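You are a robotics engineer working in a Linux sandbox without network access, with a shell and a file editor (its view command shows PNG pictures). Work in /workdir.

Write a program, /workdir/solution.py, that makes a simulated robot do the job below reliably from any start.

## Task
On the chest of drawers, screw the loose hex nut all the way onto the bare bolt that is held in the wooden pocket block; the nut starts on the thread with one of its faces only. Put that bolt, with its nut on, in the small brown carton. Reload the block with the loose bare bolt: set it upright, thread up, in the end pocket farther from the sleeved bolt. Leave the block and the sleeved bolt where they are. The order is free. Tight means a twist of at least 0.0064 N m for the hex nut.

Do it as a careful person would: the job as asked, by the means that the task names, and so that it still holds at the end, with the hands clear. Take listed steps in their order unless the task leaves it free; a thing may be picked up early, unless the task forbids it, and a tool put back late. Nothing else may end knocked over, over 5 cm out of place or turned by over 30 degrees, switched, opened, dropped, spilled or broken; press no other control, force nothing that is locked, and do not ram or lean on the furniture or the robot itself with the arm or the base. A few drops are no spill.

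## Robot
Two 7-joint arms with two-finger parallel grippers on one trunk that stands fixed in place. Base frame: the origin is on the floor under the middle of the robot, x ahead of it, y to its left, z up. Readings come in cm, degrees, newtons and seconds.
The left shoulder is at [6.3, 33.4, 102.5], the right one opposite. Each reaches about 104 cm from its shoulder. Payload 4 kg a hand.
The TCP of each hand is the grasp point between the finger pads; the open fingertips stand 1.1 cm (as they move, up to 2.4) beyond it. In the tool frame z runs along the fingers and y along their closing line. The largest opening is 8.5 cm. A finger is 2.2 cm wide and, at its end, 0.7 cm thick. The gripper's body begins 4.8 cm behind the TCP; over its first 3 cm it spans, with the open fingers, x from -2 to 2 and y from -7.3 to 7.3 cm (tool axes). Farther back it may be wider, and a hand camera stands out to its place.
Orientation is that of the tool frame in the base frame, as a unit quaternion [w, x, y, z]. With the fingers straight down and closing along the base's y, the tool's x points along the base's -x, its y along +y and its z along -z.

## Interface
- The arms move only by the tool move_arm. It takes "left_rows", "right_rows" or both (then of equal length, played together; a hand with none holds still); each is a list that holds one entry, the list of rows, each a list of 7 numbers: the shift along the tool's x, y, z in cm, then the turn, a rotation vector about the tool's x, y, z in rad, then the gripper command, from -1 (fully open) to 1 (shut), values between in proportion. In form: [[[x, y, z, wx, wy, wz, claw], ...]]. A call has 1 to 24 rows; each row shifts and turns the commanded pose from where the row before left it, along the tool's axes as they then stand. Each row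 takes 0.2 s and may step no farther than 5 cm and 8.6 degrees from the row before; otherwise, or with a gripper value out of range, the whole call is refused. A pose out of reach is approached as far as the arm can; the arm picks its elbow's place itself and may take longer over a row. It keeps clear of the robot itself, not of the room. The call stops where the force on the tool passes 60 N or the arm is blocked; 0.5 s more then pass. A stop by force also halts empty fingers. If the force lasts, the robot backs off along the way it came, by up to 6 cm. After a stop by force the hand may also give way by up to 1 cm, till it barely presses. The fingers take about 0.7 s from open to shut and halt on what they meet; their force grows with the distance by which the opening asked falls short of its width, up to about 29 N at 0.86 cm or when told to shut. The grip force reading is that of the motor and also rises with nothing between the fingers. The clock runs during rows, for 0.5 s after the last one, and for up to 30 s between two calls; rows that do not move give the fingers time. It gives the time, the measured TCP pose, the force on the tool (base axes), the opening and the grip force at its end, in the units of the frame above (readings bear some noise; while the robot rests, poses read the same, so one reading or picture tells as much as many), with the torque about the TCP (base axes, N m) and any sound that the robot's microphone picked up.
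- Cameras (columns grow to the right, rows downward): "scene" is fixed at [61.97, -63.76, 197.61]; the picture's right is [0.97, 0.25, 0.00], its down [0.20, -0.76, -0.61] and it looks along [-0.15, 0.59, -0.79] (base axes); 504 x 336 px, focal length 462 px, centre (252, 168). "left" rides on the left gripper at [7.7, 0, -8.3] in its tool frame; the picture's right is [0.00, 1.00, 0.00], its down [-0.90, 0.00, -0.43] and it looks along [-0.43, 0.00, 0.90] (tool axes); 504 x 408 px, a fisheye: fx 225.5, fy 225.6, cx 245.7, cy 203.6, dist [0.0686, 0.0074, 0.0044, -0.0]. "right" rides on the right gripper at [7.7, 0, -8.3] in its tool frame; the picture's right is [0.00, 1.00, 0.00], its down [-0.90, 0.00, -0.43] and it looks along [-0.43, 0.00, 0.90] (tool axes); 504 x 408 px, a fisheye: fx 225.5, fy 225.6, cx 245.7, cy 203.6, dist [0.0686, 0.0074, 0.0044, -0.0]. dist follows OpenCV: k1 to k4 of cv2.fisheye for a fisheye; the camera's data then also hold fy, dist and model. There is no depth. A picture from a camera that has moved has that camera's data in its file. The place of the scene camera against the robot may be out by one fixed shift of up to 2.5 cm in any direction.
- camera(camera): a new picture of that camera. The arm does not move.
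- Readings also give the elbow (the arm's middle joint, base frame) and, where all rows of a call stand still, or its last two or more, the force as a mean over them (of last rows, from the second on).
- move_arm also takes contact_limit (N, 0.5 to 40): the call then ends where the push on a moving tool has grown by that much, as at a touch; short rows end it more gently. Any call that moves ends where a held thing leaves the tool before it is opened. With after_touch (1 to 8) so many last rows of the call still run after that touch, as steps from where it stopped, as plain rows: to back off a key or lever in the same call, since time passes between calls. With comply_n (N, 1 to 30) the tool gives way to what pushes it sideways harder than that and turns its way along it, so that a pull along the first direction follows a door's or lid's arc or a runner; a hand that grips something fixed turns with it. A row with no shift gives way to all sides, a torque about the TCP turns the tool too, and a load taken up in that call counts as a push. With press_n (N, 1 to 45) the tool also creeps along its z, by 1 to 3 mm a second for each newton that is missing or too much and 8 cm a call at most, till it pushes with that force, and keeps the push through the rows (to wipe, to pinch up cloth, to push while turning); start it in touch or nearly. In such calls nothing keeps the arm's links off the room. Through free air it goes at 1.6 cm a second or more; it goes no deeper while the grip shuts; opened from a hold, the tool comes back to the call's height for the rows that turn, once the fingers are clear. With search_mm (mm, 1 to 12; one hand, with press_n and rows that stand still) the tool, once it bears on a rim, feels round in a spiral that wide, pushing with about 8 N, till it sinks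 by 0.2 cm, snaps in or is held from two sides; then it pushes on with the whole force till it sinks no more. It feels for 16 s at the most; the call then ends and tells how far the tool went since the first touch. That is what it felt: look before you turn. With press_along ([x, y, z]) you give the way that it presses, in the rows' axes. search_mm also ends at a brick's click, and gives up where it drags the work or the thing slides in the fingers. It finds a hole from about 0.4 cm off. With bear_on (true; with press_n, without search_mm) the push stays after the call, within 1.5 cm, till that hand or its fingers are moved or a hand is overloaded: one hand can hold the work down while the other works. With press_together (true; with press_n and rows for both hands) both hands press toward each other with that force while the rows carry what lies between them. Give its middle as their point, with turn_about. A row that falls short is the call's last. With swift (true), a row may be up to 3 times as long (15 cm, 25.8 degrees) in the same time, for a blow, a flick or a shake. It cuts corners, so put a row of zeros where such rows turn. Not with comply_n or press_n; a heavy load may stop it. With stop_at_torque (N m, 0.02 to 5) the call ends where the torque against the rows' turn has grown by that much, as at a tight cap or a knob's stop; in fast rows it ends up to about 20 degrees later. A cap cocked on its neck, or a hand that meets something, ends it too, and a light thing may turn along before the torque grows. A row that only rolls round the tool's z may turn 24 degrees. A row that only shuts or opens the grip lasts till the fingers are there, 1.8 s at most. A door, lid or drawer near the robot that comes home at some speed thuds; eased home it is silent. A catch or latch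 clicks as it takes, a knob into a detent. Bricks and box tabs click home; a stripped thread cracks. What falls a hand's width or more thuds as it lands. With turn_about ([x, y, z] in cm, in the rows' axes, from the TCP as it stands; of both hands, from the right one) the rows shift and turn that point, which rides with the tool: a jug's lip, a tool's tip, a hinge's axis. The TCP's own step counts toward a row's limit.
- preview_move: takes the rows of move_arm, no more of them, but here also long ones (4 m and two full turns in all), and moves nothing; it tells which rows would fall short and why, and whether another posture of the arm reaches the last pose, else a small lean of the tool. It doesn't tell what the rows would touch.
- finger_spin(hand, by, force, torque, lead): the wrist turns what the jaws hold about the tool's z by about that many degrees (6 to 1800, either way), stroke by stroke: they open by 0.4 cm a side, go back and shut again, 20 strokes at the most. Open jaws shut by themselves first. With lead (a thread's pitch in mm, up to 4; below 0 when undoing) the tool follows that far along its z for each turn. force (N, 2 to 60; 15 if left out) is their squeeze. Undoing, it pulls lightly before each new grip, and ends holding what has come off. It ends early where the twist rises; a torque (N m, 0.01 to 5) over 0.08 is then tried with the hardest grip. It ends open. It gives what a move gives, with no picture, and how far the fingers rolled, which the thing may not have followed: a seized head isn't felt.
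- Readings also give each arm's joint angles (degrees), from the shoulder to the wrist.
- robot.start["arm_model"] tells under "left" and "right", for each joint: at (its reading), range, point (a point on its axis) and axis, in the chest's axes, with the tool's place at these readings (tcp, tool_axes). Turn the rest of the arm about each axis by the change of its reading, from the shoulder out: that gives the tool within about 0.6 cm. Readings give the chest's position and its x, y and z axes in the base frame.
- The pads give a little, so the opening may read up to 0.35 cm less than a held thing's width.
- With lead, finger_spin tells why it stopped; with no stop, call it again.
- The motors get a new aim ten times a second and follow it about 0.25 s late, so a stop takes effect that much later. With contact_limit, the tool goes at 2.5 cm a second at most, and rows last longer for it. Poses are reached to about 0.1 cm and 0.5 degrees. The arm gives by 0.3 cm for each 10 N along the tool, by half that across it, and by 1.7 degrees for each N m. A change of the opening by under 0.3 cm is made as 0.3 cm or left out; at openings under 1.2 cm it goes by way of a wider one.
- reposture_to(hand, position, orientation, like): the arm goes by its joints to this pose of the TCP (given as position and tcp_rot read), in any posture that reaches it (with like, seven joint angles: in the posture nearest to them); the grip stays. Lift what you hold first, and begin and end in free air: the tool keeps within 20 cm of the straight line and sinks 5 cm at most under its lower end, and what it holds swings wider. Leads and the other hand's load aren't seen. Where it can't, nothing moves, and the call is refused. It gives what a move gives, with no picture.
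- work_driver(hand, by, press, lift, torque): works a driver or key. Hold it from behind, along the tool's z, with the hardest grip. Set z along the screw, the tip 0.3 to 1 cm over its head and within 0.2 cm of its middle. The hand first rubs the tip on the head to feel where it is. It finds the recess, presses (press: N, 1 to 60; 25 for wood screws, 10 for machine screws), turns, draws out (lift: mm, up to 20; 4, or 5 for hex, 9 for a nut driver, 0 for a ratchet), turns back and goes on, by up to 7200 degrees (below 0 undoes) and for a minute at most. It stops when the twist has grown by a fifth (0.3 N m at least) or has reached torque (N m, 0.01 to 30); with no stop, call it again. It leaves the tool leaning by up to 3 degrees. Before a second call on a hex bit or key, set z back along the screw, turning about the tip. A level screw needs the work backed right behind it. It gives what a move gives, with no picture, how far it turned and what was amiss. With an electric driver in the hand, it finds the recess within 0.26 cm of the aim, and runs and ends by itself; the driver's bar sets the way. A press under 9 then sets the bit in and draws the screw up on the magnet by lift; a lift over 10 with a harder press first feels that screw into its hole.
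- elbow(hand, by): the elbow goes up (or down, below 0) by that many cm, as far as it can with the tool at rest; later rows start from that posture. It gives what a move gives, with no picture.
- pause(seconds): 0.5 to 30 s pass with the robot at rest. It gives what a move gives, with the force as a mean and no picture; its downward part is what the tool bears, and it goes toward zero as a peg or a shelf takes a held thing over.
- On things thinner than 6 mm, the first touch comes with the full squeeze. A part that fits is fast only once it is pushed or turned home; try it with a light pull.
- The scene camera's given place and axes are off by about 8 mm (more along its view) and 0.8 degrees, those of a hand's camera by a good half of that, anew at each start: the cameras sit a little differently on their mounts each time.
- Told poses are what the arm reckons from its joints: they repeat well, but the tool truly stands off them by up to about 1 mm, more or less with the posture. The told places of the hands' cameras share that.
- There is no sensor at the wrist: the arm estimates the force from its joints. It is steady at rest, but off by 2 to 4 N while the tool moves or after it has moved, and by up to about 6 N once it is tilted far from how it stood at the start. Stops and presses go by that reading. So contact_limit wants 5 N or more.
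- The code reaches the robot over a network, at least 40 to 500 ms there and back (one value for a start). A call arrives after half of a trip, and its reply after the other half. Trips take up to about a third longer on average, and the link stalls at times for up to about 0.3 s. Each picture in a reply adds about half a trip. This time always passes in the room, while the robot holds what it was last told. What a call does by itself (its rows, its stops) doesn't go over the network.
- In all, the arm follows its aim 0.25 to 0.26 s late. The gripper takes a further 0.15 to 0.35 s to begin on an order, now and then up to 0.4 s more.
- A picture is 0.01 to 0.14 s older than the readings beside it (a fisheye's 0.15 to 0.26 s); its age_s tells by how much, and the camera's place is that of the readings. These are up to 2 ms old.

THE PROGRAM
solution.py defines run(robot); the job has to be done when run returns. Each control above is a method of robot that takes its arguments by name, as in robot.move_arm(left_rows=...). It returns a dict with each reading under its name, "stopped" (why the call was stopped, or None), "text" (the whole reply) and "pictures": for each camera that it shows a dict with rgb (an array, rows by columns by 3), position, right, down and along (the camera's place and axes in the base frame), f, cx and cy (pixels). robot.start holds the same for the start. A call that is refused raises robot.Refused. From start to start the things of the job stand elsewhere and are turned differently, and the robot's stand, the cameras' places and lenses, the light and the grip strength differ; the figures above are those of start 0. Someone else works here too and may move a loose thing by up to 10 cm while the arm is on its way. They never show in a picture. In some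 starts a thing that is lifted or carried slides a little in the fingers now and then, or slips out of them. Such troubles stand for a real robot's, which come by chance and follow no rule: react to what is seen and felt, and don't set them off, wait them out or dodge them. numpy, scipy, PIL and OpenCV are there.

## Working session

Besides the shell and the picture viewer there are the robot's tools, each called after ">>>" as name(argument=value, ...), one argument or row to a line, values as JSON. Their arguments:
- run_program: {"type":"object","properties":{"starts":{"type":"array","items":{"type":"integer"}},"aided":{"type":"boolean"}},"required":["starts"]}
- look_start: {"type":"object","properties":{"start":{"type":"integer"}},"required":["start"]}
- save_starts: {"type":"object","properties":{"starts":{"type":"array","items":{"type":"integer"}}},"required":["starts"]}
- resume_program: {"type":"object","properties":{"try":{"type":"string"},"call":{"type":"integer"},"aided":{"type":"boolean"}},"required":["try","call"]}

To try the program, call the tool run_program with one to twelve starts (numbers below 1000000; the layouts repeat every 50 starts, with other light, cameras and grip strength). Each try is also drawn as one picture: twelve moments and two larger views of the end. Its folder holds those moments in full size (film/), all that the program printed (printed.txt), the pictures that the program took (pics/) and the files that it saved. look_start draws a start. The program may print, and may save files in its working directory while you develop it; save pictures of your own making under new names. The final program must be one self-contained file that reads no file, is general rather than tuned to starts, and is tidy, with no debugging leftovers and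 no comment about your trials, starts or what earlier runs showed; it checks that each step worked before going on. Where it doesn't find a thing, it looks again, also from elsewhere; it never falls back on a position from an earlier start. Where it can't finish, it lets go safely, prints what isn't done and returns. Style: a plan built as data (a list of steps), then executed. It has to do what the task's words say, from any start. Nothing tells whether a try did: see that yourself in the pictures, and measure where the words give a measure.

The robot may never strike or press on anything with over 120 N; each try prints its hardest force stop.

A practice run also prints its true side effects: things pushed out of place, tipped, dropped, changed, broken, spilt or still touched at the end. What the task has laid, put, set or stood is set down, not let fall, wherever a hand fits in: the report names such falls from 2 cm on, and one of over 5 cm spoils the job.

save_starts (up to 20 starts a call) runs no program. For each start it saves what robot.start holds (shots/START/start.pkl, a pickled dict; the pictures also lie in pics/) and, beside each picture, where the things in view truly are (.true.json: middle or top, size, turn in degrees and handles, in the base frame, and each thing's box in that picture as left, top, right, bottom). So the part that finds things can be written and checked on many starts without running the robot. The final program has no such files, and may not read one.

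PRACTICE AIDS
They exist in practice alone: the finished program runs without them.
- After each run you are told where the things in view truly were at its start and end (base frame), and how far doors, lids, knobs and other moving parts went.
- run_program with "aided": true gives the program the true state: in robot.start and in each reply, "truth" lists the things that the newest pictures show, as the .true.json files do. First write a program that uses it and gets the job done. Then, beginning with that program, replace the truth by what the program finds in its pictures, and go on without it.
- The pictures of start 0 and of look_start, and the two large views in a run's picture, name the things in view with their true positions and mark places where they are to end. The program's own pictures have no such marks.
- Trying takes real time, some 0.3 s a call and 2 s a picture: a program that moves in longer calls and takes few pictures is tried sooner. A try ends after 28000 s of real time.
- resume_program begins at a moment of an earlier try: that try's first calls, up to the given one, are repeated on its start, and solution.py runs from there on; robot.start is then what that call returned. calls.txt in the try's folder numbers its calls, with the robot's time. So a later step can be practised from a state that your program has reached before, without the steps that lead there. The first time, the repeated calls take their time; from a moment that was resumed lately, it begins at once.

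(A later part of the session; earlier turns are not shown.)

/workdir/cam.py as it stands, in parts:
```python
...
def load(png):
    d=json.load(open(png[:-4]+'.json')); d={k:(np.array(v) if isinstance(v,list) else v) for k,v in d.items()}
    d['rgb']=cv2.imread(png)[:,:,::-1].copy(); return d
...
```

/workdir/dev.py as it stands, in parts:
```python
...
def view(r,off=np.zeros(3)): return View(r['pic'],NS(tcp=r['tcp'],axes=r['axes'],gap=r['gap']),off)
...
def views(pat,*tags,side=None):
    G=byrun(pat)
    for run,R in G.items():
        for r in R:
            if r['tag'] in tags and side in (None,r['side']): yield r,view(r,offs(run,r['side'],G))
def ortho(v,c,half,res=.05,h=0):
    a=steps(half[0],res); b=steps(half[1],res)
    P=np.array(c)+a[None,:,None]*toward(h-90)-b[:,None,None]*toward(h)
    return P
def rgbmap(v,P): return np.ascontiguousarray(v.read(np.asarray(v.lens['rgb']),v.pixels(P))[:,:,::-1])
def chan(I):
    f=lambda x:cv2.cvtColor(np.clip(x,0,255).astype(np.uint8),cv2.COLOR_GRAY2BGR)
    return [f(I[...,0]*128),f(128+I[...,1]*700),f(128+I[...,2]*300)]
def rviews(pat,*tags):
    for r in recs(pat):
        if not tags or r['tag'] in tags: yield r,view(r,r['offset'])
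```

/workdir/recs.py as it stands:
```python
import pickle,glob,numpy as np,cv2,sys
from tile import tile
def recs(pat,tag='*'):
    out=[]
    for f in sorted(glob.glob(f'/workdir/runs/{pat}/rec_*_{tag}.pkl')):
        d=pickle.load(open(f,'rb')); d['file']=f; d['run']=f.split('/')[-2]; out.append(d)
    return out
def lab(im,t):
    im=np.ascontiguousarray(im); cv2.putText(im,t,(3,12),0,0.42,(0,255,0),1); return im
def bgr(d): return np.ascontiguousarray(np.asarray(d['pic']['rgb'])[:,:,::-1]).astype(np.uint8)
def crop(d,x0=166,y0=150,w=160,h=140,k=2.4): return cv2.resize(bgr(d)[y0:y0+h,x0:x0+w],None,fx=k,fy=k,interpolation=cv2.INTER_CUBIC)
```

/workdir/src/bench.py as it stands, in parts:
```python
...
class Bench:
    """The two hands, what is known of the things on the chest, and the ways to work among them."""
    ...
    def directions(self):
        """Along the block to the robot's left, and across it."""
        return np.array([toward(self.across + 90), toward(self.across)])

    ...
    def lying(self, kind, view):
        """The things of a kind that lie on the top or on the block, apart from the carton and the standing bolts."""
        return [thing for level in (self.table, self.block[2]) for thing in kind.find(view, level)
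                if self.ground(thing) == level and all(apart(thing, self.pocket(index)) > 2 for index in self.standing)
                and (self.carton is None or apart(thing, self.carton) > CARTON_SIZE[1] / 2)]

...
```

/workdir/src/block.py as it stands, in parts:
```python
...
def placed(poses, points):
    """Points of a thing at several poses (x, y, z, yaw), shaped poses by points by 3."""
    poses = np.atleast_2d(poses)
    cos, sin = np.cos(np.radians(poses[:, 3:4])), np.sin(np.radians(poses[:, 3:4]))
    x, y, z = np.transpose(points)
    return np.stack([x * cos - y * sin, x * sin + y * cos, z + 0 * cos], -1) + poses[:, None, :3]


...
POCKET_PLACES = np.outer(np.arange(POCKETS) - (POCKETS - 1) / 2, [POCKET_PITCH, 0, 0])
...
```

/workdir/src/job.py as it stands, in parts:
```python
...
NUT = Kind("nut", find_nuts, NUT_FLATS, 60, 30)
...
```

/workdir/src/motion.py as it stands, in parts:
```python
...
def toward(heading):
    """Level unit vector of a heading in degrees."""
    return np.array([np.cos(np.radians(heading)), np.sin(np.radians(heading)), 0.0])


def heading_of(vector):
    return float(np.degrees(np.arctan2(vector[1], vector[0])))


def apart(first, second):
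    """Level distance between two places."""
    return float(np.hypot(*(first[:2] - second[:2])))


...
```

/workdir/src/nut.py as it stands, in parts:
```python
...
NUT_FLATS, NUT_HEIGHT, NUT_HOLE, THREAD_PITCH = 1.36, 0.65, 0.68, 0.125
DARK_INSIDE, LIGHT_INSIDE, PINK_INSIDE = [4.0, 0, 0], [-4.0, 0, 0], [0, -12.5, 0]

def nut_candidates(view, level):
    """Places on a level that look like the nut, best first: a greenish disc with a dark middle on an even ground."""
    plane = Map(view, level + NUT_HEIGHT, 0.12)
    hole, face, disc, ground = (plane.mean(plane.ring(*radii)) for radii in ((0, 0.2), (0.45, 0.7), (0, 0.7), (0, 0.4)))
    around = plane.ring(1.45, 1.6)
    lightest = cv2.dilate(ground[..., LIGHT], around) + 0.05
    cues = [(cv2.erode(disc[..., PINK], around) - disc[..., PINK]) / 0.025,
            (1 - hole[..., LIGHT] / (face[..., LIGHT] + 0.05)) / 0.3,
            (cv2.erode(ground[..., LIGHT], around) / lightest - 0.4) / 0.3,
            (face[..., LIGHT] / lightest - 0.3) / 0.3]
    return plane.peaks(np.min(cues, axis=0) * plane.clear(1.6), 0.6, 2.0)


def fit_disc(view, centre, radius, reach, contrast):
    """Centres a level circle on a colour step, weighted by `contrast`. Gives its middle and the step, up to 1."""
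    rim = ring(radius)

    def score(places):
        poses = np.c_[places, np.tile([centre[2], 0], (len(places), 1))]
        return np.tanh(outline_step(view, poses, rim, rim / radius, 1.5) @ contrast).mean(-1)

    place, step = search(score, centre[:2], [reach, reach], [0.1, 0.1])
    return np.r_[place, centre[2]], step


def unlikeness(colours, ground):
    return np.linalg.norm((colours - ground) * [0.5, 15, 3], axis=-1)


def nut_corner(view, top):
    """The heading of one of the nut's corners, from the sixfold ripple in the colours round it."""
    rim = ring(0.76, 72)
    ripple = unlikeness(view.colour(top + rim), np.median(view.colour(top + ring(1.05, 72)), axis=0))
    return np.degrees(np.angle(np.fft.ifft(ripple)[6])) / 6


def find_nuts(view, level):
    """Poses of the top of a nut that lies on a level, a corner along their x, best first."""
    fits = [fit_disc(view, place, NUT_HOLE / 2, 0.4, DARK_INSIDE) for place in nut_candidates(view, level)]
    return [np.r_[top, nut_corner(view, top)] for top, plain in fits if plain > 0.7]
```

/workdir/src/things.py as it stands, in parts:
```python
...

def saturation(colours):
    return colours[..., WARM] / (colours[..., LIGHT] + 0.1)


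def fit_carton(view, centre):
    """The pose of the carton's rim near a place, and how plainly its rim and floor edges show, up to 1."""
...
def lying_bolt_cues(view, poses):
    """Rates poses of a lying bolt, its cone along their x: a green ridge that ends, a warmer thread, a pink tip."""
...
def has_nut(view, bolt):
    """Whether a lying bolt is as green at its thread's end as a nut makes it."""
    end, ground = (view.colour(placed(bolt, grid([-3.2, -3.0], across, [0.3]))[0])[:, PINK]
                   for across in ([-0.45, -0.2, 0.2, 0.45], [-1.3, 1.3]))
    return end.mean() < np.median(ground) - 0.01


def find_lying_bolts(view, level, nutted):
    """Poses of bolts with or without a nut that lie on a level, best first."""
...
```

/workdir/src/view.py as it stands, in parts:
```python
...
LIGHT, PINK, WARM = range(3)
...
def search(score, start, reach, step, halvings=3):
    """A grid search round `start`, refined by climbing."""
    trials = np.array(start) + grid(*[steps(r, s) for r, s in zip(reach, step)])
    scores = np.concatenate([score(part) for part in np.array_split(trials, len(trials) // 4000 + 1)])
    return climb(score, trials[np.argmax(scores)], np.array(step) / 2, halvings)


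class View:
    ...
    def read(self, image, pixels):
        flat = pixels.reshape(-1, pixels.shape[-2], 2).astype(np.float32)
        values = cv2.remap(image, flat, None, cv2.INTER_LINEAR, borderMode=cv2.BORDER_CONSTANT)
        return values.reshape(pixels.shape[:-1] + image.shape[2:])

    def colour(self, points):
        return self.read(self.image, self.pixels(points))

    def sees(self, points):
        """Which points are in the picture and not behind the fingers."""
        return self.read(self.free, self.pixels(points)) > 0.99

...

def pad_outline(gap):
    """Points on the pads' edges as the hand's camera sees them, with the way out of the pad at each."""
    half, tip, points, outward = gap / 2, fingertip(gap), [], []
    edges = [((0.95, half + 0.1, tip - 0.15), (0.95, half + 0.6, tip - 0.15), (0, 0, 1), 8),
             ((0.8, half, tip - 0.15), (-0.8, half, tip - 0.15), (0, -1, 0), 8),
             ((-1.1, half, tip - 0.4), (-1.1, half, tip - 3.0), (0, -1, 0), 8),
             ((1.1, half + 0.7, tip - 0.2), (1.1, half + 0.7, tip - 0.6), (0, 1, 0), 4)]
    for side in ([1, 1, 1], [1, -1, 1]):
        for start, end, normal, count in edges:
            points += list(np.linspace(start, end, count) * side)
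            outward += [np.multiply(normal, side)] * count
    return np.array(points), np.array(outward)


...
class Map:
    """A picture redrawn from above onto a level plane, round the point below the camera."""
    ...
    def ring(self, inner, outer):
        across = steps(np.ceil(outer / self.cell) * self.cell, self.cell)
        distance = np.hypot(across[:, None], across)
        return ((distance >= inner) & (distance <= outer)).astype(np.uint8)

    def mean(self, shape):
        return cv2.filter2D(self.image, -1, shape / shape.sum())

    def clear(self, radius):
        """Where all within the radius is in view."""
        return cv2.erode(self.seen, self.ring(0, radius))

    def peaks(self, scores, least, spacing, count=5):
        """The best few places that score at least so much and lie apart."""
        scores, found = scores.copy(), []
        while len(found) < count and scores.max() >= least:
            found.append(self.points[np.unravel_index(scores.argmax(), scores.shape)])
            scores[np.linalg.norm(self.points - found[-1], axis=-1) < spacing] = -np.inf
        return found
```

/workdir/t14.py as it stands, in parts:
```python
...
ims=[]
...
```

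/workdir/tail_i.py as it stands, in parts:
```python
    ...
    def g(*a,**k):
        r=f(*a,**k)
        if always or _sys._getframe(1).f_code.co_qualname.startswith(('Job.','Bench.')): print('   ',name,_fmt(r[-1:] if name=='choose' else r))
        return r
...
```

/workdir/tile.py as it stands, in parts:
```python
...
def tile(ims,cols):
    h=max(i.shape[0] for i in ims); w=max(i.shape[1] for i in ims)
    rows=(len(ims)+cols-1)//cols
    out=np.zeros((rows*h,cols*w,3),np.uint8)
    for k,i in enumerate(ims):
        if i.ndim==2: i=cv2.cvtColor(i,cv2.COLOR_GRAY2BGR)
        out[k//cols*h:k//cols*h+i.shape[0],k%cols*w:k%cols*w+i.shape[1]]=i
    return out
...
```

```bash
cd /workdir && cat > t15.py <<'EOF'
from dev import *
from src.job import *
np.set_printoptions(precision=2,suppress=True,linewidth=200)
def cands(view,level):
    plane = Map(view, level + NUT_HEIGHT, 0.12)
    hole, face, ground = (plane.mean(plane.ring(*radii))[...,LIGHT] for radii in ((0, 0.2), (0.45, 0.7), (1.0, 1.3)))
    sc=np.minimum((1-hole/(face+.05))/.3,(face/(ground+.05)-.45)/.3)*plane.clear(1.0)
    return plane.peaks(sc,.8,1.5,15)
rows=[]; t0=time.time()
seenk=collections.Counter()
for pat in ('021*','022*','024*'):
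  for r,v in rviews(pat):
    if not r['tag'].startswith(('pick_nut','seek','measure_block-look','take_bolt-pick','pick_loose_bolt-pick')) or r['block'] is None: continue
    key=(r['run'],r['tag'],tuple(np.round(r['tcp']/2)))
    seenk[key]+=1
    if seenk[key]>1: continue
    B=r['block']; n=np.array(r['known']['hex nut']['centre']) if 'hex nut' in r['known'] else np.r_[(B[:3]-5*toward(135)+10*toward(45))[:2],95.3]
    b=Bench.__new__(Bench); b.block=B
    loose=r['tag'].startswith(('pick_nut','measure_block')) or r['run']=='024_start320'
    hit=False
    for lv in (b.table,B[2]):
        for c in cands(v,lv):
            if b.ground(c)!=lv: continue
            top,pl=fit_disc(v,c,NUT_HOLE/2,.4,DARK_INSIDE)
            if pl<.6: continue
            ok=loose and apart(top,n)<1 and abs(top[2]-n[2])<1
            hit|=ok
            rows.append(dict(run=r['run'],file=r['file'],top=top,pl=pl,ok=ok,uv=b.directions@(top-B[:3]),dist=apart(top,v.place),h=v.place[2]-top[2],
               rings=np.array([v.colour(top+ring(q,24)) for q in (.15,.55,1.05,1.5)]),crop=rgbmap(v,ortho(v,top,(2,2),.05,45)),carton=r['carton'],block=B))
    if loose and not hit and v.sees(n+ring(1.))[:].all() and apart(n,v.place)<14: print('miss',r['file'][14:],v.place-n)
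print(len(rows),sum(r['ok'] for r in rows),time.time()-t0)
pickle.dump(rows,open('nutc.pkl','wb'))
EOF
python t15.py
```

```text
miss 022_start206/rec_003_measure_block-look_from.pkl [-12.63  -3.6   24.63]
miss 022_start206/rec_004_pick_nut-seek.pkl [-12.58  -3.64  24.63]
miss 024_start323/rec_003_measure_block-look_at.pkl [-12.5   -3.15  24.85]
miss 024_start331/rec_003_measure_block-look_at.pkl [-12.41  -3.72  24.95]
967 109 95.61842274665833
```

```bash
cd /workdir && cat > t16.py <<'EOF'
from dev import *
from src.job import *
np.set_printoptions(precision=2,suppress=True,linewidth=200)
R=pickle.load(open('nutc.pkl','rb'))
def feats(r):
    hole,face,g1,g2=r['rings']; g=np.median(g1,0)
    return dict(pl=r['pl'],green=g[PINK]-face[:,PINK].mean(),pale=saturation(g)-saturation(face.mean(0)),gsat=saturation(g),glight=g[LIGHT],gpink=g[PINK],
      fl=face[:,LIGHT].mean()/g[LIGHT],fmin=np.percentile(face[:,LIGHT],10)/g[LIGHT],fsat=saturation(face.mean(0)),fpink=face[:,PINK].mean(),hole=1-hole[:,LIGHT].mean()/face[:,LIGHT].mean(),dist=r['dist'],
      unl=np.median(unlikeness(face,g)))
F=[feats(r) for r in R]; ok=np.array([r['ok'] for r in R])
if __name__=='__main__':
  for k in F[0]:
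    a=np.array([f[k] for f in F]); print(k.ljust(7),np.array2string(np.percentile(a[ok],[0,3,10,50,90,100]),precision=3),np.array2string(np.percentile(a[~ok],[0,10,50,90,100]),precision=3))
  keep=[i for i,f in enumerate(F) if not ok[i] and f['pl']>.7 and f['gsat']>-.15 and f['glight']>.3]
  print(len(keep))
  cv2.imwrite('v/a.png',tile([lab(R[i]['crop'],f"{R[i]['uv'][0]:.0f},{R[i]['uv'][1]:.0f} {R[i]['pl']:.2f}") for i in keep[:200]],20))
EOF
python t16.py
```

```text
pl      [0.746 0.834 0.872 0.947 0.978 0.995] [0.6   0.62  0.696 0.841 0.998]
green   [-0.013  0.005  0.016  0.031  0.05   0.058] [-0.071 -0.01   0.     0.013  0.07 ]
pale    [-0.023  0.035  0.055  0.114  0.153  0.204] [-0.244 -0.052 -0.002  0.068  0.23 ]
gsat    [-0.04  -0.022 -0.017 -0.004  0.015  0.069] [-0.665 -0.419  0.     0.09   0.364]
glight  [0.48  0.518 0.732 0.949 0.998 1.076] [0.288 0.649 0.872 1.073 2.185]
gpink   [-0.048 -0.025 -0.011  0.002  0.006  0.009] [-0.363 -0.032 -0.     0.056  0.173]
fl      [0.774 0.883 0.935 1.084 1.233 1.522] [0.504 0.698 0.829 1.052 2.284]
fmin    [0.678 0.726 0.792 0.93  1.024 1.332] [0.049 0.216 0.45  0.662 0.969]
fsat    [-0.2   -0.174 -0.155 -0.118 -0.065  0.034] [-0.655 -0.401 -0.023  0.111  0.46 ]
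fpink   [-0.058 -0.052 -0.049 -0.034 -0.02  -0.011] [-0.434 -0.033 -0.003  0.052  0.142]
hole    [0.322 0.342 0.376 0.574 0.749 0.833] [0.277 0.337 0.447 0.642 0.919]
dist    [ 0.084  0.116  0.258 10.106 15.103 29.141] [ 0.561  8.186 21.412 33.389 42.56 ]
unl     [0.241 0.388 0.488 0.715 0.857 0.981] [0.087 0.16  0.248 0.485 2.234]
309
```

View /workdir/v/a.png

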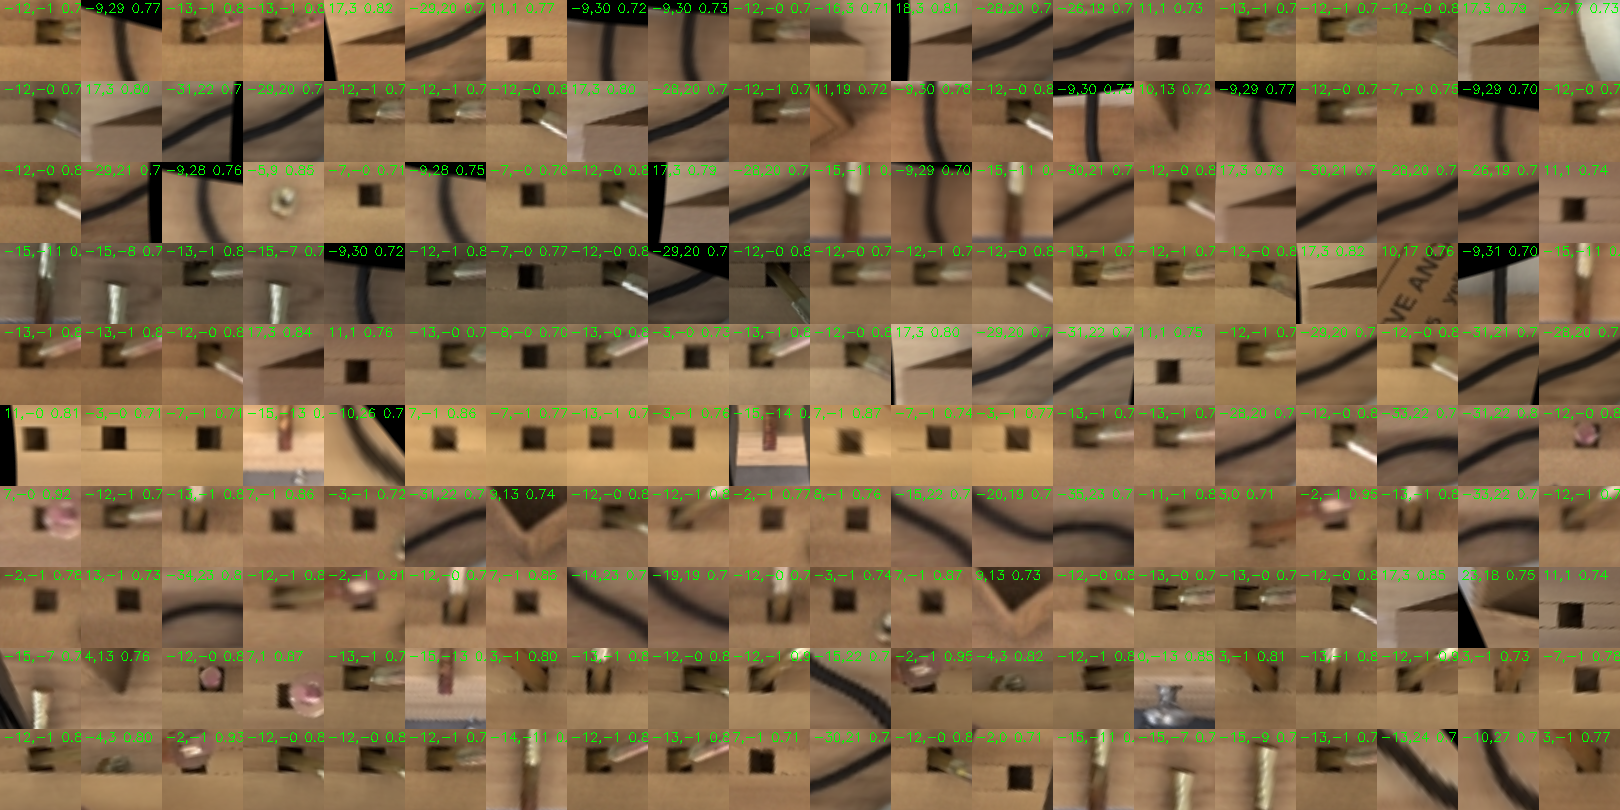

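```bash
cd /workdir && cat > t17.py <<'EOF'
from t16 import *
def rule(f): return f['pl']>.72 and f['fmin']>.6 and f['fpink']<-.005 and f['gsat']>-.12 and f['unl']>.22
def nearp(r): return min(apart(r['top'],p) for p in placed(r['block'],POCKET_PLACES)[0])<1.5
print('true lost',[ (R[i]['file'][14:],F[i]) for i in range(len(R)) if ok[i] and not rule(F[i])])
keep=[i for i,f in enumerate(F) if not ok[i] and rule(f) and not nearp(R[i])]
for i in keep: print(R[i]['file'][14:],R[i]['uv'],{k:round(float(x),3) for k,x in F[i].items()})
cv2.imwrite('v/a.png',tile([lab(cv2.resize(R[i]['crop'],None,fx=2,fy=2),f"{R[i]['uv'][0]:.0f},{R[i]['uv'][1]:.0f} {R[i]['pl']:.2f}") for i in keep[:200]],10))
EOF
python t17.py
```

```text
true lost []
022_start206/rec_003_measure_block-look_from.pkl [-4.66  9.46] {'pl': 0.852, 'green': 0.032, 'pale': 0.109, 'gsat': -0.002, 'glight': 0.954, 'gpink': 0.004, 'fl': 1.084, 'fmin': 0.969, 'fsat': -0.111, 'fpink': -0.028, 'hole': 0.331, 'dist': 12.494, 'unl': 0.624}
024_start317/rec_016_pick_nut-pick.pkl [-4.13  3.36] {'pl': 0.819, 'green': 0.007, 'pale': 0.061, 'gsat': 0.059, 'glight': 0.783, 'gpink': -0.033, 'fl': 1.049, 'fmin': 0.833, 'fsat': -0.001, 'fpink': -0.039, 'hole': 0.364, 'dist': 25.67, 'unl': 0.282}
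024_start317/rec_026_pick_nut-pick.pkl [-4.2   3.42] {'pl': 0.801, 'green': -0.003, 'pale': 0.071, 'gsat': 0.067, 'glight': 0.796, 'gpink': -0.037, 'fl': 0.98, 'fmin': 0.79, 'fsat': -0.005, 'fpink': -0.035, 'hole': 0.401, 'dist': 25.823, 'unl': 0.289}
024_start320/rec_004_measure_block-look_at.pkl [-14.46 -11.31] {'pl': 0.732, 'green': 0.024, 'pale': 0.003, 'gsat': -0.03, 'glight': 0.995, 'gpink': -0.002, 'fl': 0.865, 'fmin': 0.611, 'fsat': -0.034, 'fpink': -0.026, 'hole': 0.39, 'dist': 13.57, 'unl': 0.592}
024_start320/rec_008_pick_nut-pick.pkl [-14.61 -10.76] {'pl': 0.807, 'green': 0.02, 'pale': 0.023, 'gsat': -0.033, 'glight': 1.016, 'gpink': -0.003, 'fl': 0.872, 'fmin': 0.689, 'fsat': -0.055, 'fpink': -0.023, 'hole': 0.4, 'dist': 18.499, 'unl': 0.559}
024_start325/rec_003_measure_block-look_at.pkl [-14.22 -10.33] {'pl': 0.762, 'green': 0.018, 'pale': 0.089, 'gsat': -0.004, 'glight': 0.994, 'gpink': -0.003, 'fl': 0.935, 'fmin': 0.605, 'fsat': -0.094, 'fpink': -0.02, 'hole': 0.391, 'dist': 18.791, 'unl': 0.428}
024_start325/rec_004_pick_nut-pick.pkl [-14.53 -10.62] {'pl': 0.781, 'green': 0.015, 'pale': 0.097, 'gsat': -0.012, 'glight': 0.994, 'gpink': -0.001, 'fl': 0.964, 'fmin': 0.601, 'fsat': -0.11, 'fpink': -0.017, 'hole': 0.4, 'dist': 18.726, 'unl': 0.484}
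024_start325/rec_015_take_bolt-pick.pkl [-21.47  -0.36] {'pl': 0.902, 'green': 0.018, 'pale': 0.047, 'gsat': 0.013, 'glight': 0.937, 'gpink': -0.006, 'fl': 0.969, 'fmin': 0.76, 'fsat': -0.034, 'fpink': -0.024, 'hole': 0.406, 'dist': 27.003, 'unl': 0.461}
024_start325/rec_016_take_bolt-pick.pkl [-21.59  -0.32] {'pl': 0.789, 'green': 0.011, 'pale': 0.083, 'gsat': 0.002, 'glight': 0.853, 'gpink': -0.004, 'fl': 1.093, 'fmin': 0.895, 'fsat': -0.082, 'fpink': -0.015, 'hole': 0.371, 'dist': 17.208, 'unl': 0.41}
024_start325/rec_017_take_bolt-pick.pkl [-21.56  -0.34] {'pl': 0.895, 'green': 0.01, 'pale': 0.064, 'gsat': 0.015, 'glight': 0.911, 'gpink': -0.007, 'fl': 1.04, 'fmin': 0.872, 'fsat': -0.049, 'fpink': -0.016, 'hole': 0.421, 'dist': 20.99, 'unl': 0.33}
024_start325/rec_022_take_bolt-pick.pkl [-21.49  -0.27] {'pl': 0.884, 'green': 0.02, 'pale': 0.041, 'gsat': -0.022, 'glight': 0.983, 'gpink': 0.002, 'fl': 0.983, 'fmin': 0.836, 'fsat': -0.063, 'fpink': -0.018, 'hole': 0.367, 'dist': 26.697, 'unl': 0.501}
024_start325/rec_023_take_bolt-pick.pkl [ 28.6  -36.29] {'pl': 0.782, 'green': 0.07, 'pale': -0.096, 'gsat': 0.364, 'glight': 0.843, 'gpink': -0.363, 'fl': 1.01, 'fmin': 0.707, 'fsat': 0.46, 'fpink': -0.434, 'hole': 0.35, 'dist': 37.534, 'unl': 1.036}
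024_start325/rec_028_take_bolt-pick.pkl [-14.88  -6.98] {'pl': 0.858, 'green': 0.017, 'pale': 0.047, 'gsat': -0.013, 'glight': 1.011, 'gpink': 0.009, 'fl': 0.969, 'fmin': 0.699, 'fsat': -0.059, 'fpink': -0.008, 'hole': 0.447, 'dist': 20.913, 'unl': 0.518}
024_start325/rec_028_take_bolt-pick.pkl [-21.55  -0.33] {'pl': 0.894, 'green': 0.017, 'pale': 0.057, 'gsat': 0.019, 'glight': 0.921, 'gpink': -0.0, 'fl': 1.017, 'fmin': 0.889, 'fsat': -0.038, 'fpink': -0.017, 'hole': 0.41, 'dist': 20.874, 'unl': 0.391}
024_start325/rec_033_take_bolt-pick.pkl [-21.5   -0.25] {'pl': 0.901, 'green': 0.008, 'pale': 0.068, 'gsat': -0.017, 'glight': 0.983, 'gpink': -0.001, 'fl': 1.001, 'fmin': 0.86, 'fsat': -0.085, 'fpink': -0.009, 'hole': 0.385, 'dist': 26.696, 'unl': 0.353}
024_start325/rec_034_take_bolt-pick.pkl [ 28.61 -36.27] {'pl': 0.803, 'green': 0.047, 'pale': -0.109, 'gsat': 0.347, 'glight': 0.834, 'gpink': -0.357, 'fl': 0.945, 'fmin': 0.646, 'fsat': 0.456, 'fpink': -0.405, 'hole': 0.384, 'dist': 37.587, 'unl': 0.697}
024_start325/rec_059_take_bolt-pick.pkl [-21.56  -0.34] {'pl': 0.825, 'green': 0.009, 'pale': 0.073, 'gsat': 0.015, 'glight': 0.935, 'gpink': -0.011, 'fl': 1.016, 'fmin': 0.76, 'fsat': -0.057, 'fpink': -0.02, 'hole': 0.351, 'dist': 27.103, 'unl': 0.449}
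024_start331/rec_003_measure_block-look_at.pkl [-4.97  9.56] {'pl': 0.839, 'green': 0.034, 'pale': 0.109, 'gsat': -0.006, 'glight': 1.038, 'gpink': 0.003, 'fl': 0.91, 'fmin': 0.838, 'fsat': -0.115, 'fpink': -0.03, 'hole': 0.346, 'dist': 12.133, 'unl': 0.611}
```

View /workdir/v/a.png

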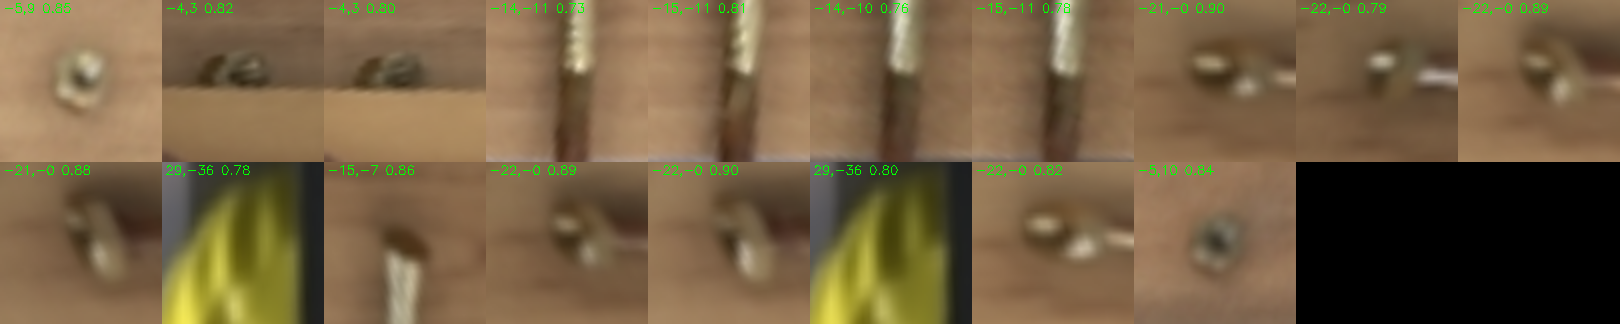

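```bash
cd /workdir && cat > t18.py <<'EOF'
from t16 import *
def rule(f): return f['pl']>.7 and f['fmin']>.55 and f['fpink']<-.003 and f['gsat']>-.12
def nearp(r): return min(apart(r['top'],p) for p in placed(r['block'],POCKET_PLACES)[0])<1.5
def ex(r):
    hole,face,g1,g2=r['rings']; sm=lambda a:(a+np.roll(a,1,0)+np.roll(a,-1,0))/3
    return [saturation(sm(g1)).min(),saturation(sm(g2)).min(),np.maximum(saturation(sm(g1)),saturation(sm(g2))).min(),(saturation(sm(g1))-np.median(saturation(g1))).min(), sm(g1)[:,PINK].min()]
np.set_printoptions(precision=3)
print(np.percentile([ex(r) for r in R if r['ok']],[0,2,5,10,50],axis=0))
for i,f in enumerate(F):
    if not ok[i] and rule(f) and not nearp(R[i]) and abs(R[i]['uv'][0]+21.5)>.5: print(R[i]['file'][14:40],R[i]['uv'],np.array(ex(R[i])),np.array([f[k] for k in ('pl','fmin','fpink','unl','dist')]))
EOF
python t18.py
```

```text
[[-0.137 -0.064 -0.064 -0.176 -0.06 ]
 [-0.066 -0.062 -0.052 -0.081 -0.051]
 [-0.054 -0.051 -0.047 -0.06  -0.039]
 [-0.042 -0.041 -0.034 -0.045 -0.03 ]
 [-0.028 -0.025 -0.021 -0.021 -0.007]]
022_start206/rec_003_measu [-4.663  9.463] [-0.014 -0.017 -0.014 -0.012 -0.011] [ 0.852  0.969 -0.028  0.624 12.494]
022_start208/rec_003_measu [-14.622 -11.037] [-0.235 -0.18  -0.18  -0.205 -0.054] [ 0.717  0.646 -0.026  0.577 18.499]
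022_start208/rec_003_measu [-15.257  -7.563] [-0.252 -0.189 -0.189 -0.257 -0.047] [ 0.715  0.876 -0.011  0.13  17.597]
022_start208/rec_004_pick_ [-15.12   -7.252] [-0.249 -0.194 -0.194 -0.253 -0.051] [ 0.739  0.894 -0.014  0.131 17.536]
022_start210/rec_006_pick_ [10.018 16.839] [ 0.053  0.085  0.085 -0.128 -0.021] [ 0.76   0.818 -0.014  0.146 17.028]
022_start211/rec_004_measu [-14.889 -11.338] [-0.254 -0.212 -0.212 -0.224 -0.044] [ 0.713  0.628 -0.008  0.583 14.034]
024_start317/rec_016_pick_ [-4.129  3.365] [-0.032 -0.021 -0.017 -0.084 -0.051] [ 0.819  0.833 -0.039  0.282 25.67 ]
024_start317/rec_026_pick_ [-4.199  3.417] [-0.027 -0.022 -0.013 -0.084 -0.048] [ 0.801  0.79  -0.035  0.289 25.823]
024_start320/rec_004_measu [-14.461 -11.312] [-0.158 -0.126 -0.126 -0.127 -0.068] [ 0.732  0.611 -0.026  0.592 13.57 ]
024_start320/rec_008_pick_ [-14.612 -10.757] [-0.177 -0.15  -0.15  -0.145 -0.076] [ 0.807  0.689 -0.023  0.559 18.499]
024_start320/rec_008_pick_ [-14.655  -7.301] [-0.21  -0.147 -0.147 -0.187 -0.064] [ 0.759  0.796 -0.013  0.164 17.134]
024_start320/rec_008_pick_ [-14.542  -8.543] [-0.221 -0.131 -0.131 -0.181 -0.081] [ 0.711  0.692 -0.031  0.513 17.468]
024_start323/rec_005_pick_ [-14.738 -10.816] [-0.249 -0.221 -0.221 -0.206 -0.027] [ 0.706  0.644 -0.009  0.331 13.593]
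024_start325/rec_003_measu [-14.218 -10.332] [-0.282 -0.266 -0.266 -0.278 -0.062] [ 0.762  0.605 -0.02   0.428 18.791]
024_start325/rec_004_pick_ [-14.534 -10.622] [-0.302 -0.275 -0.275 -0.29  -0.044] [ 0.781  0.601 -0.017  0.484 18.726]
024_start325/rec_017_take_ [-14.889  -6.972] [-0.288 -0.223 -0.223 -0.285 -0.018] [ 0.84   0.691 -0.003  0.38  20.982]
024_start325/rec_023_take_ [ 28.601 -36.29 ] [ 0.166 -0.361  0.166 -0.221 -0.558] [ 0.782  0.707 -0.434  1.036 37.534]
024_start325/rec_028_take_ [-14.883  -6.983] [-0.303 -0.234 -0.234 -0.291 -0.013] [ 0.858  0.699 -0.008  0.518 20.913]
024_start325/rec_034_take_ [ 28.611 -36.274] [ 0.178 -0.329  0.178 -0.202 -0.56 ] [ 0.803  0.646 -0.405  0.697 37.587]
024_start331/rec_003_measu [-4.969  9.557] [-0.058 -0.068 -0.058 -0.052 -0.004] [ 0.839  0.838 -0.03   0.611 12.133]
```

```bash
cd /workdir && python - <<'EOF'
p='src/nut.py'; s=open(p).read()
old=s[s.index("def nut_candidates"):s.index("def fit_disc")]
new='''def small_holes(view, level):
    """Places on a level that are darker than a nut-sized ring round them, best first."""
    plane = Map(view, level, 0.12)
    hole, face, ground = (plane.mean(plane.ring(*radii))[..., LIGHT] for radii in ((0, 0.2), (0.45, 0.7), (1.0, 1.3)))
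    scores = np.minimum(1 - hole / (face + 0.05), face / (ground + 0.05) - 0.45)
    return plane.peaks(scores * plane.clear(1.5), 0.2, 1.5, 20)


def looks_like_nut(view, top):
    """Whether the ring round a hole is greenish and light all the way, with no more metal beside it."""
    face, ground, around = (view.colour(top + ring(radius, 32)) for radius in (0.55, 1.05, 1.5))
    return (np.percentile(face[:, LIGHT], 10) > 0.6 * np.median(ground[:, LIGHT]) and face[:, PINK].mean() < -0.005
            and np.percentile(saturation(around), 3) > -0.095)


'''
s=s.replace(old,new)
old=s[s.index("    fits = [fit_disc"):]
new='''    fits = [fit_disc(view, place, NUT_HOLE / 2, 0.4, DARK_INSIDE) for place in small_holes(view, level + NUT_HEIGHT)]
    return [np.r_[top, nut_corner(view, top)] for top, plain in sorted(fits, key=lambda fit: -fit[1])
            if plain > 0.74 and looks_like_nut(view, top)]
'''
s=s.replace(old,new); open(p,'w').write(s)
p='src/things.py'; s=open(p).read()
sat='''def saturation(colours):
    return colours[..., WARM] / (colours[..., LIGHT] + 0.1)


'''
s=s.replace(sat,''); open(p,'w').write(s)
p='src/view.py'; s=open(p).read()
s=s.replace("def pad_outline(gap):",sat+"def pad_outline(gap):"); open(p,'w').write(s)
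EOF
cat > t19.py <<'EOF'
from dev import *
from src.job import *
np.set_printoptions(precision=2,suppress=True,linewidth=200)
seenk=collections.Counter(); t0=time.time(); N=H=0; ims=[]
for pat in sys.argv[1:]:
  for r,v in rviews(pat):
    if not r['tag'].startswith(('pick_nut','seek','measure_block-look','pick_loose_bolt-pick')) or r['block'] is None: continue
    key=(r['run'],r['tag'],tuple(np.round(r['tcp']/2)))
    seenk[key]+=1
    if seenk[key]>1: continue
    B=r['block']; n=np.array(r['known']['hex nut']['centre']) if 'hex nut' in r['known'] else np.r_[(B[:3]-5*toward(135)+10*toward(45))[:2],95.3]
    b=Bench.__new__(Bench); b.block=B; b.carton=r['carton']; b.standing={0,3}
    loose=r['tag'].startswith(('pick_nut','measure_block')) or r['run']=='024_start320'
    f=b.lying(NUT,v); N+=1
    good=[x for x in f if apart(x,n)<1.3 and loose]; H+=len(good)>0
    for x in f:
        if not(apart(x,n)<1.3 and loose): print('false',r['file'][14:],b.directions@(x[:3]-B[:3]),x); ims.append(rgbmap(v,ortho(v,x[:3],(2,2),.03,45)))
    if loose and not good and v.sees(n+ring(1.6))[:].all() and apart(n,v.place)<15: print('miss',r['file'][14:],v.place-n); ims.append(lab(rgbmap(v,ortho(v,n,(2,2),.03,45)),'miss'))
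print(N,H,(time.time()-t0)/N)
if ims: cv2.imwrite('v/a.png',tile(ims,10))
EOF
python t19.py '021*' '022*' '024*'
```

```text
miss 022_start212/rec_004_measure_block-look_from.pkl [-11.12  -8.89  24.47]
miss 022_start212/rec_005_pick_nut-seek.pkl [-11.45  -8.63  24.47]
false 024_start314/rec_015_pick_nut-pick.pkl [-1.86 -0.6 ] [ 60.26  -0.31  98.06 -10.27]
false 024_start314/rec_025_pick_nut-pick.pkl [-1.86 -0.59] [ 60.27  -0.3   98.06 -19.95]
false 024_start317/rec_016_pick_nut-pick.pkl [-2.43 -0.62] [50.01 -4.31 98.07 -9.09]
false 024_start317/rec_016_pick_nut-pick.pkl [-4.13  3.36] [ 54.04  -2.73  98.07 -16.31]
false 024_start317/rec_026_pick_nut-pick.pkl [-2.4  -0.62] [ 49.99  -4.29  98.07 -13.82]
false 024_start317/rec_026_pick_nut-pick.pkl [-4.2   3.42] [54.13 -2.74 98.07 18.44]
miss 024_start320/rec_015_pick_nut-pick.pkl [12.4   6.54 24.9 ]
false 024_start320/rec_016_pick_nut-pick.pkl [-3.68  3.43] [64.42 -5.92 98.   26.98]
false 024_start320/rec_017_pick_nut-pick.pkl [-3.79  3.46] [64.52 -5.98 98.   -2.89]
miss 024_start323/rec_003_measure_block-look_at.pkl [-12.5   -3.15  24.85]
miss 024_start323/rec_004_measure_block-look_at.pkl [-11.31  -8.36  24.83]
miss 024_start323/rec_005_pick_nut-pick.pkl [-11.31  -8.36  24.83]
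false 024_start329/rec_028_pick_loose_bolt-pick.pkl [-1.85 -0.62] [ 60.24  -0.28  98.07 -22.28]
false 024_start329/rec_029_pick_loose_bolt-pick.pkl [-1.74 -0.63] [ 60.15  -0.21  98.07 -24.45]
176 114 0.6526958779855208
```

```bash
cd /workdir && python - <<'EOF'
from dev import *
C=collections.Counter()
for r in recs('0[01][0-9]*')+recs('020*'): C[r['tag']]+=1
print(C)
EOF
cat > t20.py <<'EOF'
from dev import *
from src.job import *
np.set_printoptions(precision=2,suppress=True,linewidth=200)
ims=[]; S=collections.defaultdict(list)
for pat in ('00[4-9]*','01*'):
  for r,v in views(pat,'nut_hover','nut_low','nut_near','nut_far',side='right'):
    if 'hex nut' not in r['known']: continue
    n=np.array(r['known']['hex nut']['centre'])
    if n[2]>96 or not v.sees(n+ring(1.6)).all(): continue
    f=find_nuts(v,95.); good=[x for x in f if apart(x,n)<1]
    S[r['tag']].append([len(good)>0,len(f)-len(good),apart(good[0],n) if good else np.nan])
    if not good: print('miss',r['file'][14:],v.place-n); ims.append(lab(rgbmap(v,ortho(v,n,(2,2),.03,45)),'miss'))
for k,a in S.items(): a=np.array(a,float); print(k,len(a),np.nanmean(a,0),np.nanmax(a,0))
if ims: cv2.imwrite('v/a.png',tile(ims,10))
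EOF
python t20.py
```

```text
Counter({'survey': 54, 'nut_hover': 30, 'open0': 27, 'nut_high': 21, 'nut_low': 21, 'nut_lifted': 21, 'bolt_back': 21, 'bolt_near': 21, 'over_bolt': 21, 'first': 21, 'lean': 21, 'screwed_up': 21, 'shank_high': 17, 'shank_near': 17, 'shank_lifted': 17, 'carton_high': 17, 'carton_mid': 17, 'carton_check': 17, 'survey3': 17, 'loose_high': 17, 'loose_low': 17, 'loose_lifted': 17, 'pocket_high': 17, 'pocket_side': 17, 'pocket_over': 17, 'pocket_released': 17, 'pocket_back': 17, 'open9': 7, 'open12': 7, 'screwed': 7, 'lean_over': 7, 'lean_pushed': 7, 'lean_up': 7, 'lean_in': 7, 'overview': 6, 'bolt_level': 6, 'open5': 6, 'nut_gripped': 1, 'on_bolt': 1, 'open4': 1, 'open7': 1, 'open10': 1, 'open11': 1, 'survey2': 1, 'shank_at': 1, 'carton_in': 1, 'carton_after': 1, 'loose_gripped': 1, 'rolled': 1, 'pocket_poke': 1, 'pocket_search': 1})
nut_hover 21 [1.   0.1  0.09] [1.   2.   0.19]
```

```bash
cd /workdir && cat > t21.py <<'EOF'
from dev import *
from src.job import *
np.set_printoptions(precision=2,suppress=True,linewidth=200)
ims=[]
for pat,key,n0 in (('024_start325','B',12),('024_start323','B',14),('024_start329','L',19)):
  k=0
  for r,v in rviews(pat):
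    if int(r['file'].split('rec_')[1][:3])<n0 or k>=8: continue
    t=r['known'][key]; c=np.array(t['centre'])
    if key=='B':
        n=np.array(r['known']['hex nut']['centre']); h=heading_of(c-n)
    else: h=30
    if not v.sees(c+ring(3)).all() or apart(c,v.place)>28: continue
    k+=1
    pose=np.r_[c,h]
    best,pl=search(lambda rows:[1,.4,.3,.15,.15]@lying_bolt_cues(v,np.c_[rows[:,:2],np.full(len(rows),95.5),rows[:,2]]),pose[[0,1,3]],[1,1,20],[.2,.2,4])
    b=np.insert(best,2,95.5)
    print(r['file'][14:40],v.place-c,b-pose,lying_bolt_cues(v,b[None])[:,0],has_nut(v,b),[p for p in find_lying_bolts(v,95.,key=='B')])
    P=ortho(v,c,(2.5,5),.04,h); ims.append(np.hstack([rgbmap(v,P),chan(v.colour(P))[1]]))
cv2.imwrite('v/a.png',tile(ims,6))
EOF
python t21.py
```

```text
024_start325/rec_016_take_ [-19.55   5.42  23.92] [ 0.65 -0.39 -0.1  -0.5 ] [ 0.96  0.85  0.83  1.14 -0.64] False []
024_start325/rec_017_take_ [-7.1  23.18 23.94] [ 0.38 -0.53 -0.1  -2.25] [ 0.89  0.54  0.53  1.02 -0.11] False []
024_start325/rec_027_take_ [-19.44   5.45  23.89] [ 0.74 -0.39 -0.1  -0.25] [ 0.94  0.78  0.76  1.07 -0.61] False []
024_start325/rec_028_take_ [-7.04 23.09 23.91] [ 0.41 -0.6  -0.1  -2.25] [0.88 0.61 0.59 0.95 0.  ] False []
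024_start325/rec_038_take_ [-19.6    5.42  23.79] [ 0.76 -0.45 -0.1   0.  ] [ 0.94  0.76  0.73  1.08 -0.43] False []
024_start325/rec_039_take_ [-7.05 23.11 23.92] [ 0.45 -0.58 -0.1  -2.25] [0.91 0.59 0.59 1.04 0.02] False []
024_start325/rec_049_take_ [-19.66   5.37  23.78] [ 0.6  -0.24 -0.1  -0.5 ] [ 0.95  0.8   0.8   1.16 -0.23] False []
024_start325/rec_050_take_ [-6.98 23.19 23.88] [ 0.4  -0.49 -0.1  -1.5 ] [ 0.89  0.58  0.53  1.09 -0.06] False []
024_start329/rec_019_pick_ [ -0.76 -10.2   13.1 ] [ 0.18  0.82 -1.2  11.75] [0.62 0.67 0.58 0.28 0.83] False [array([60.76, -7.34, 95.5 , 42.81])]
024_start329/rec_020_pick_ [-4.93 -1.47 23.18] [-0.4  -0.47 -1.2   0.25] [0.5  0.23 0.04 1.39 0.2 ] False []
024_start329/rec_022_pick_ [-4.99 -9.14 23.26] [ 0.29  0.44 -1.2   4.25] [0.55 0.57 0.49 0.22 0.79] False [array([61.09, -7.45, 95.5 , 34.38])]
024_start329/rec_025_pick_ [-18.92   4.11  23.19] [  0.45  -0.55  -1.2  -11.  ] [0.73 0.43 0.43 0.19 0.04] False []
024_start329/rec_030_pick_ [-3.04  9.43 23.3 ] [ 0.2  -0.5  -1.2  -6.25] [0.59 0.55 0.31 0.7  0.4 ] False [array([60.9 , -8.45, 95.5 , 23.44])]
024_start329/rec_031_pick_ [-4.74 -2.5  23.26] [-0.02  0.21 -1.2   2.  ] [0.23 0.67 0.51 0.79 0.56] False []
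024_start329/rec_032_pick_ [-5.11 -8.98 23.2 ] [ 0.45  0.51 -1.2   3.  ] [0.55 0.53 0.44 0.69 0.85] False [array([61.07, -7.52, 95.5 , 30.62])]
024_start329/rec_035_pick_ [-18.93   4.14  23.18] [  0.31  -0.56  -1.2  -11.25] [0.73 0.38 0.39 0.28 0.  ] False []
```

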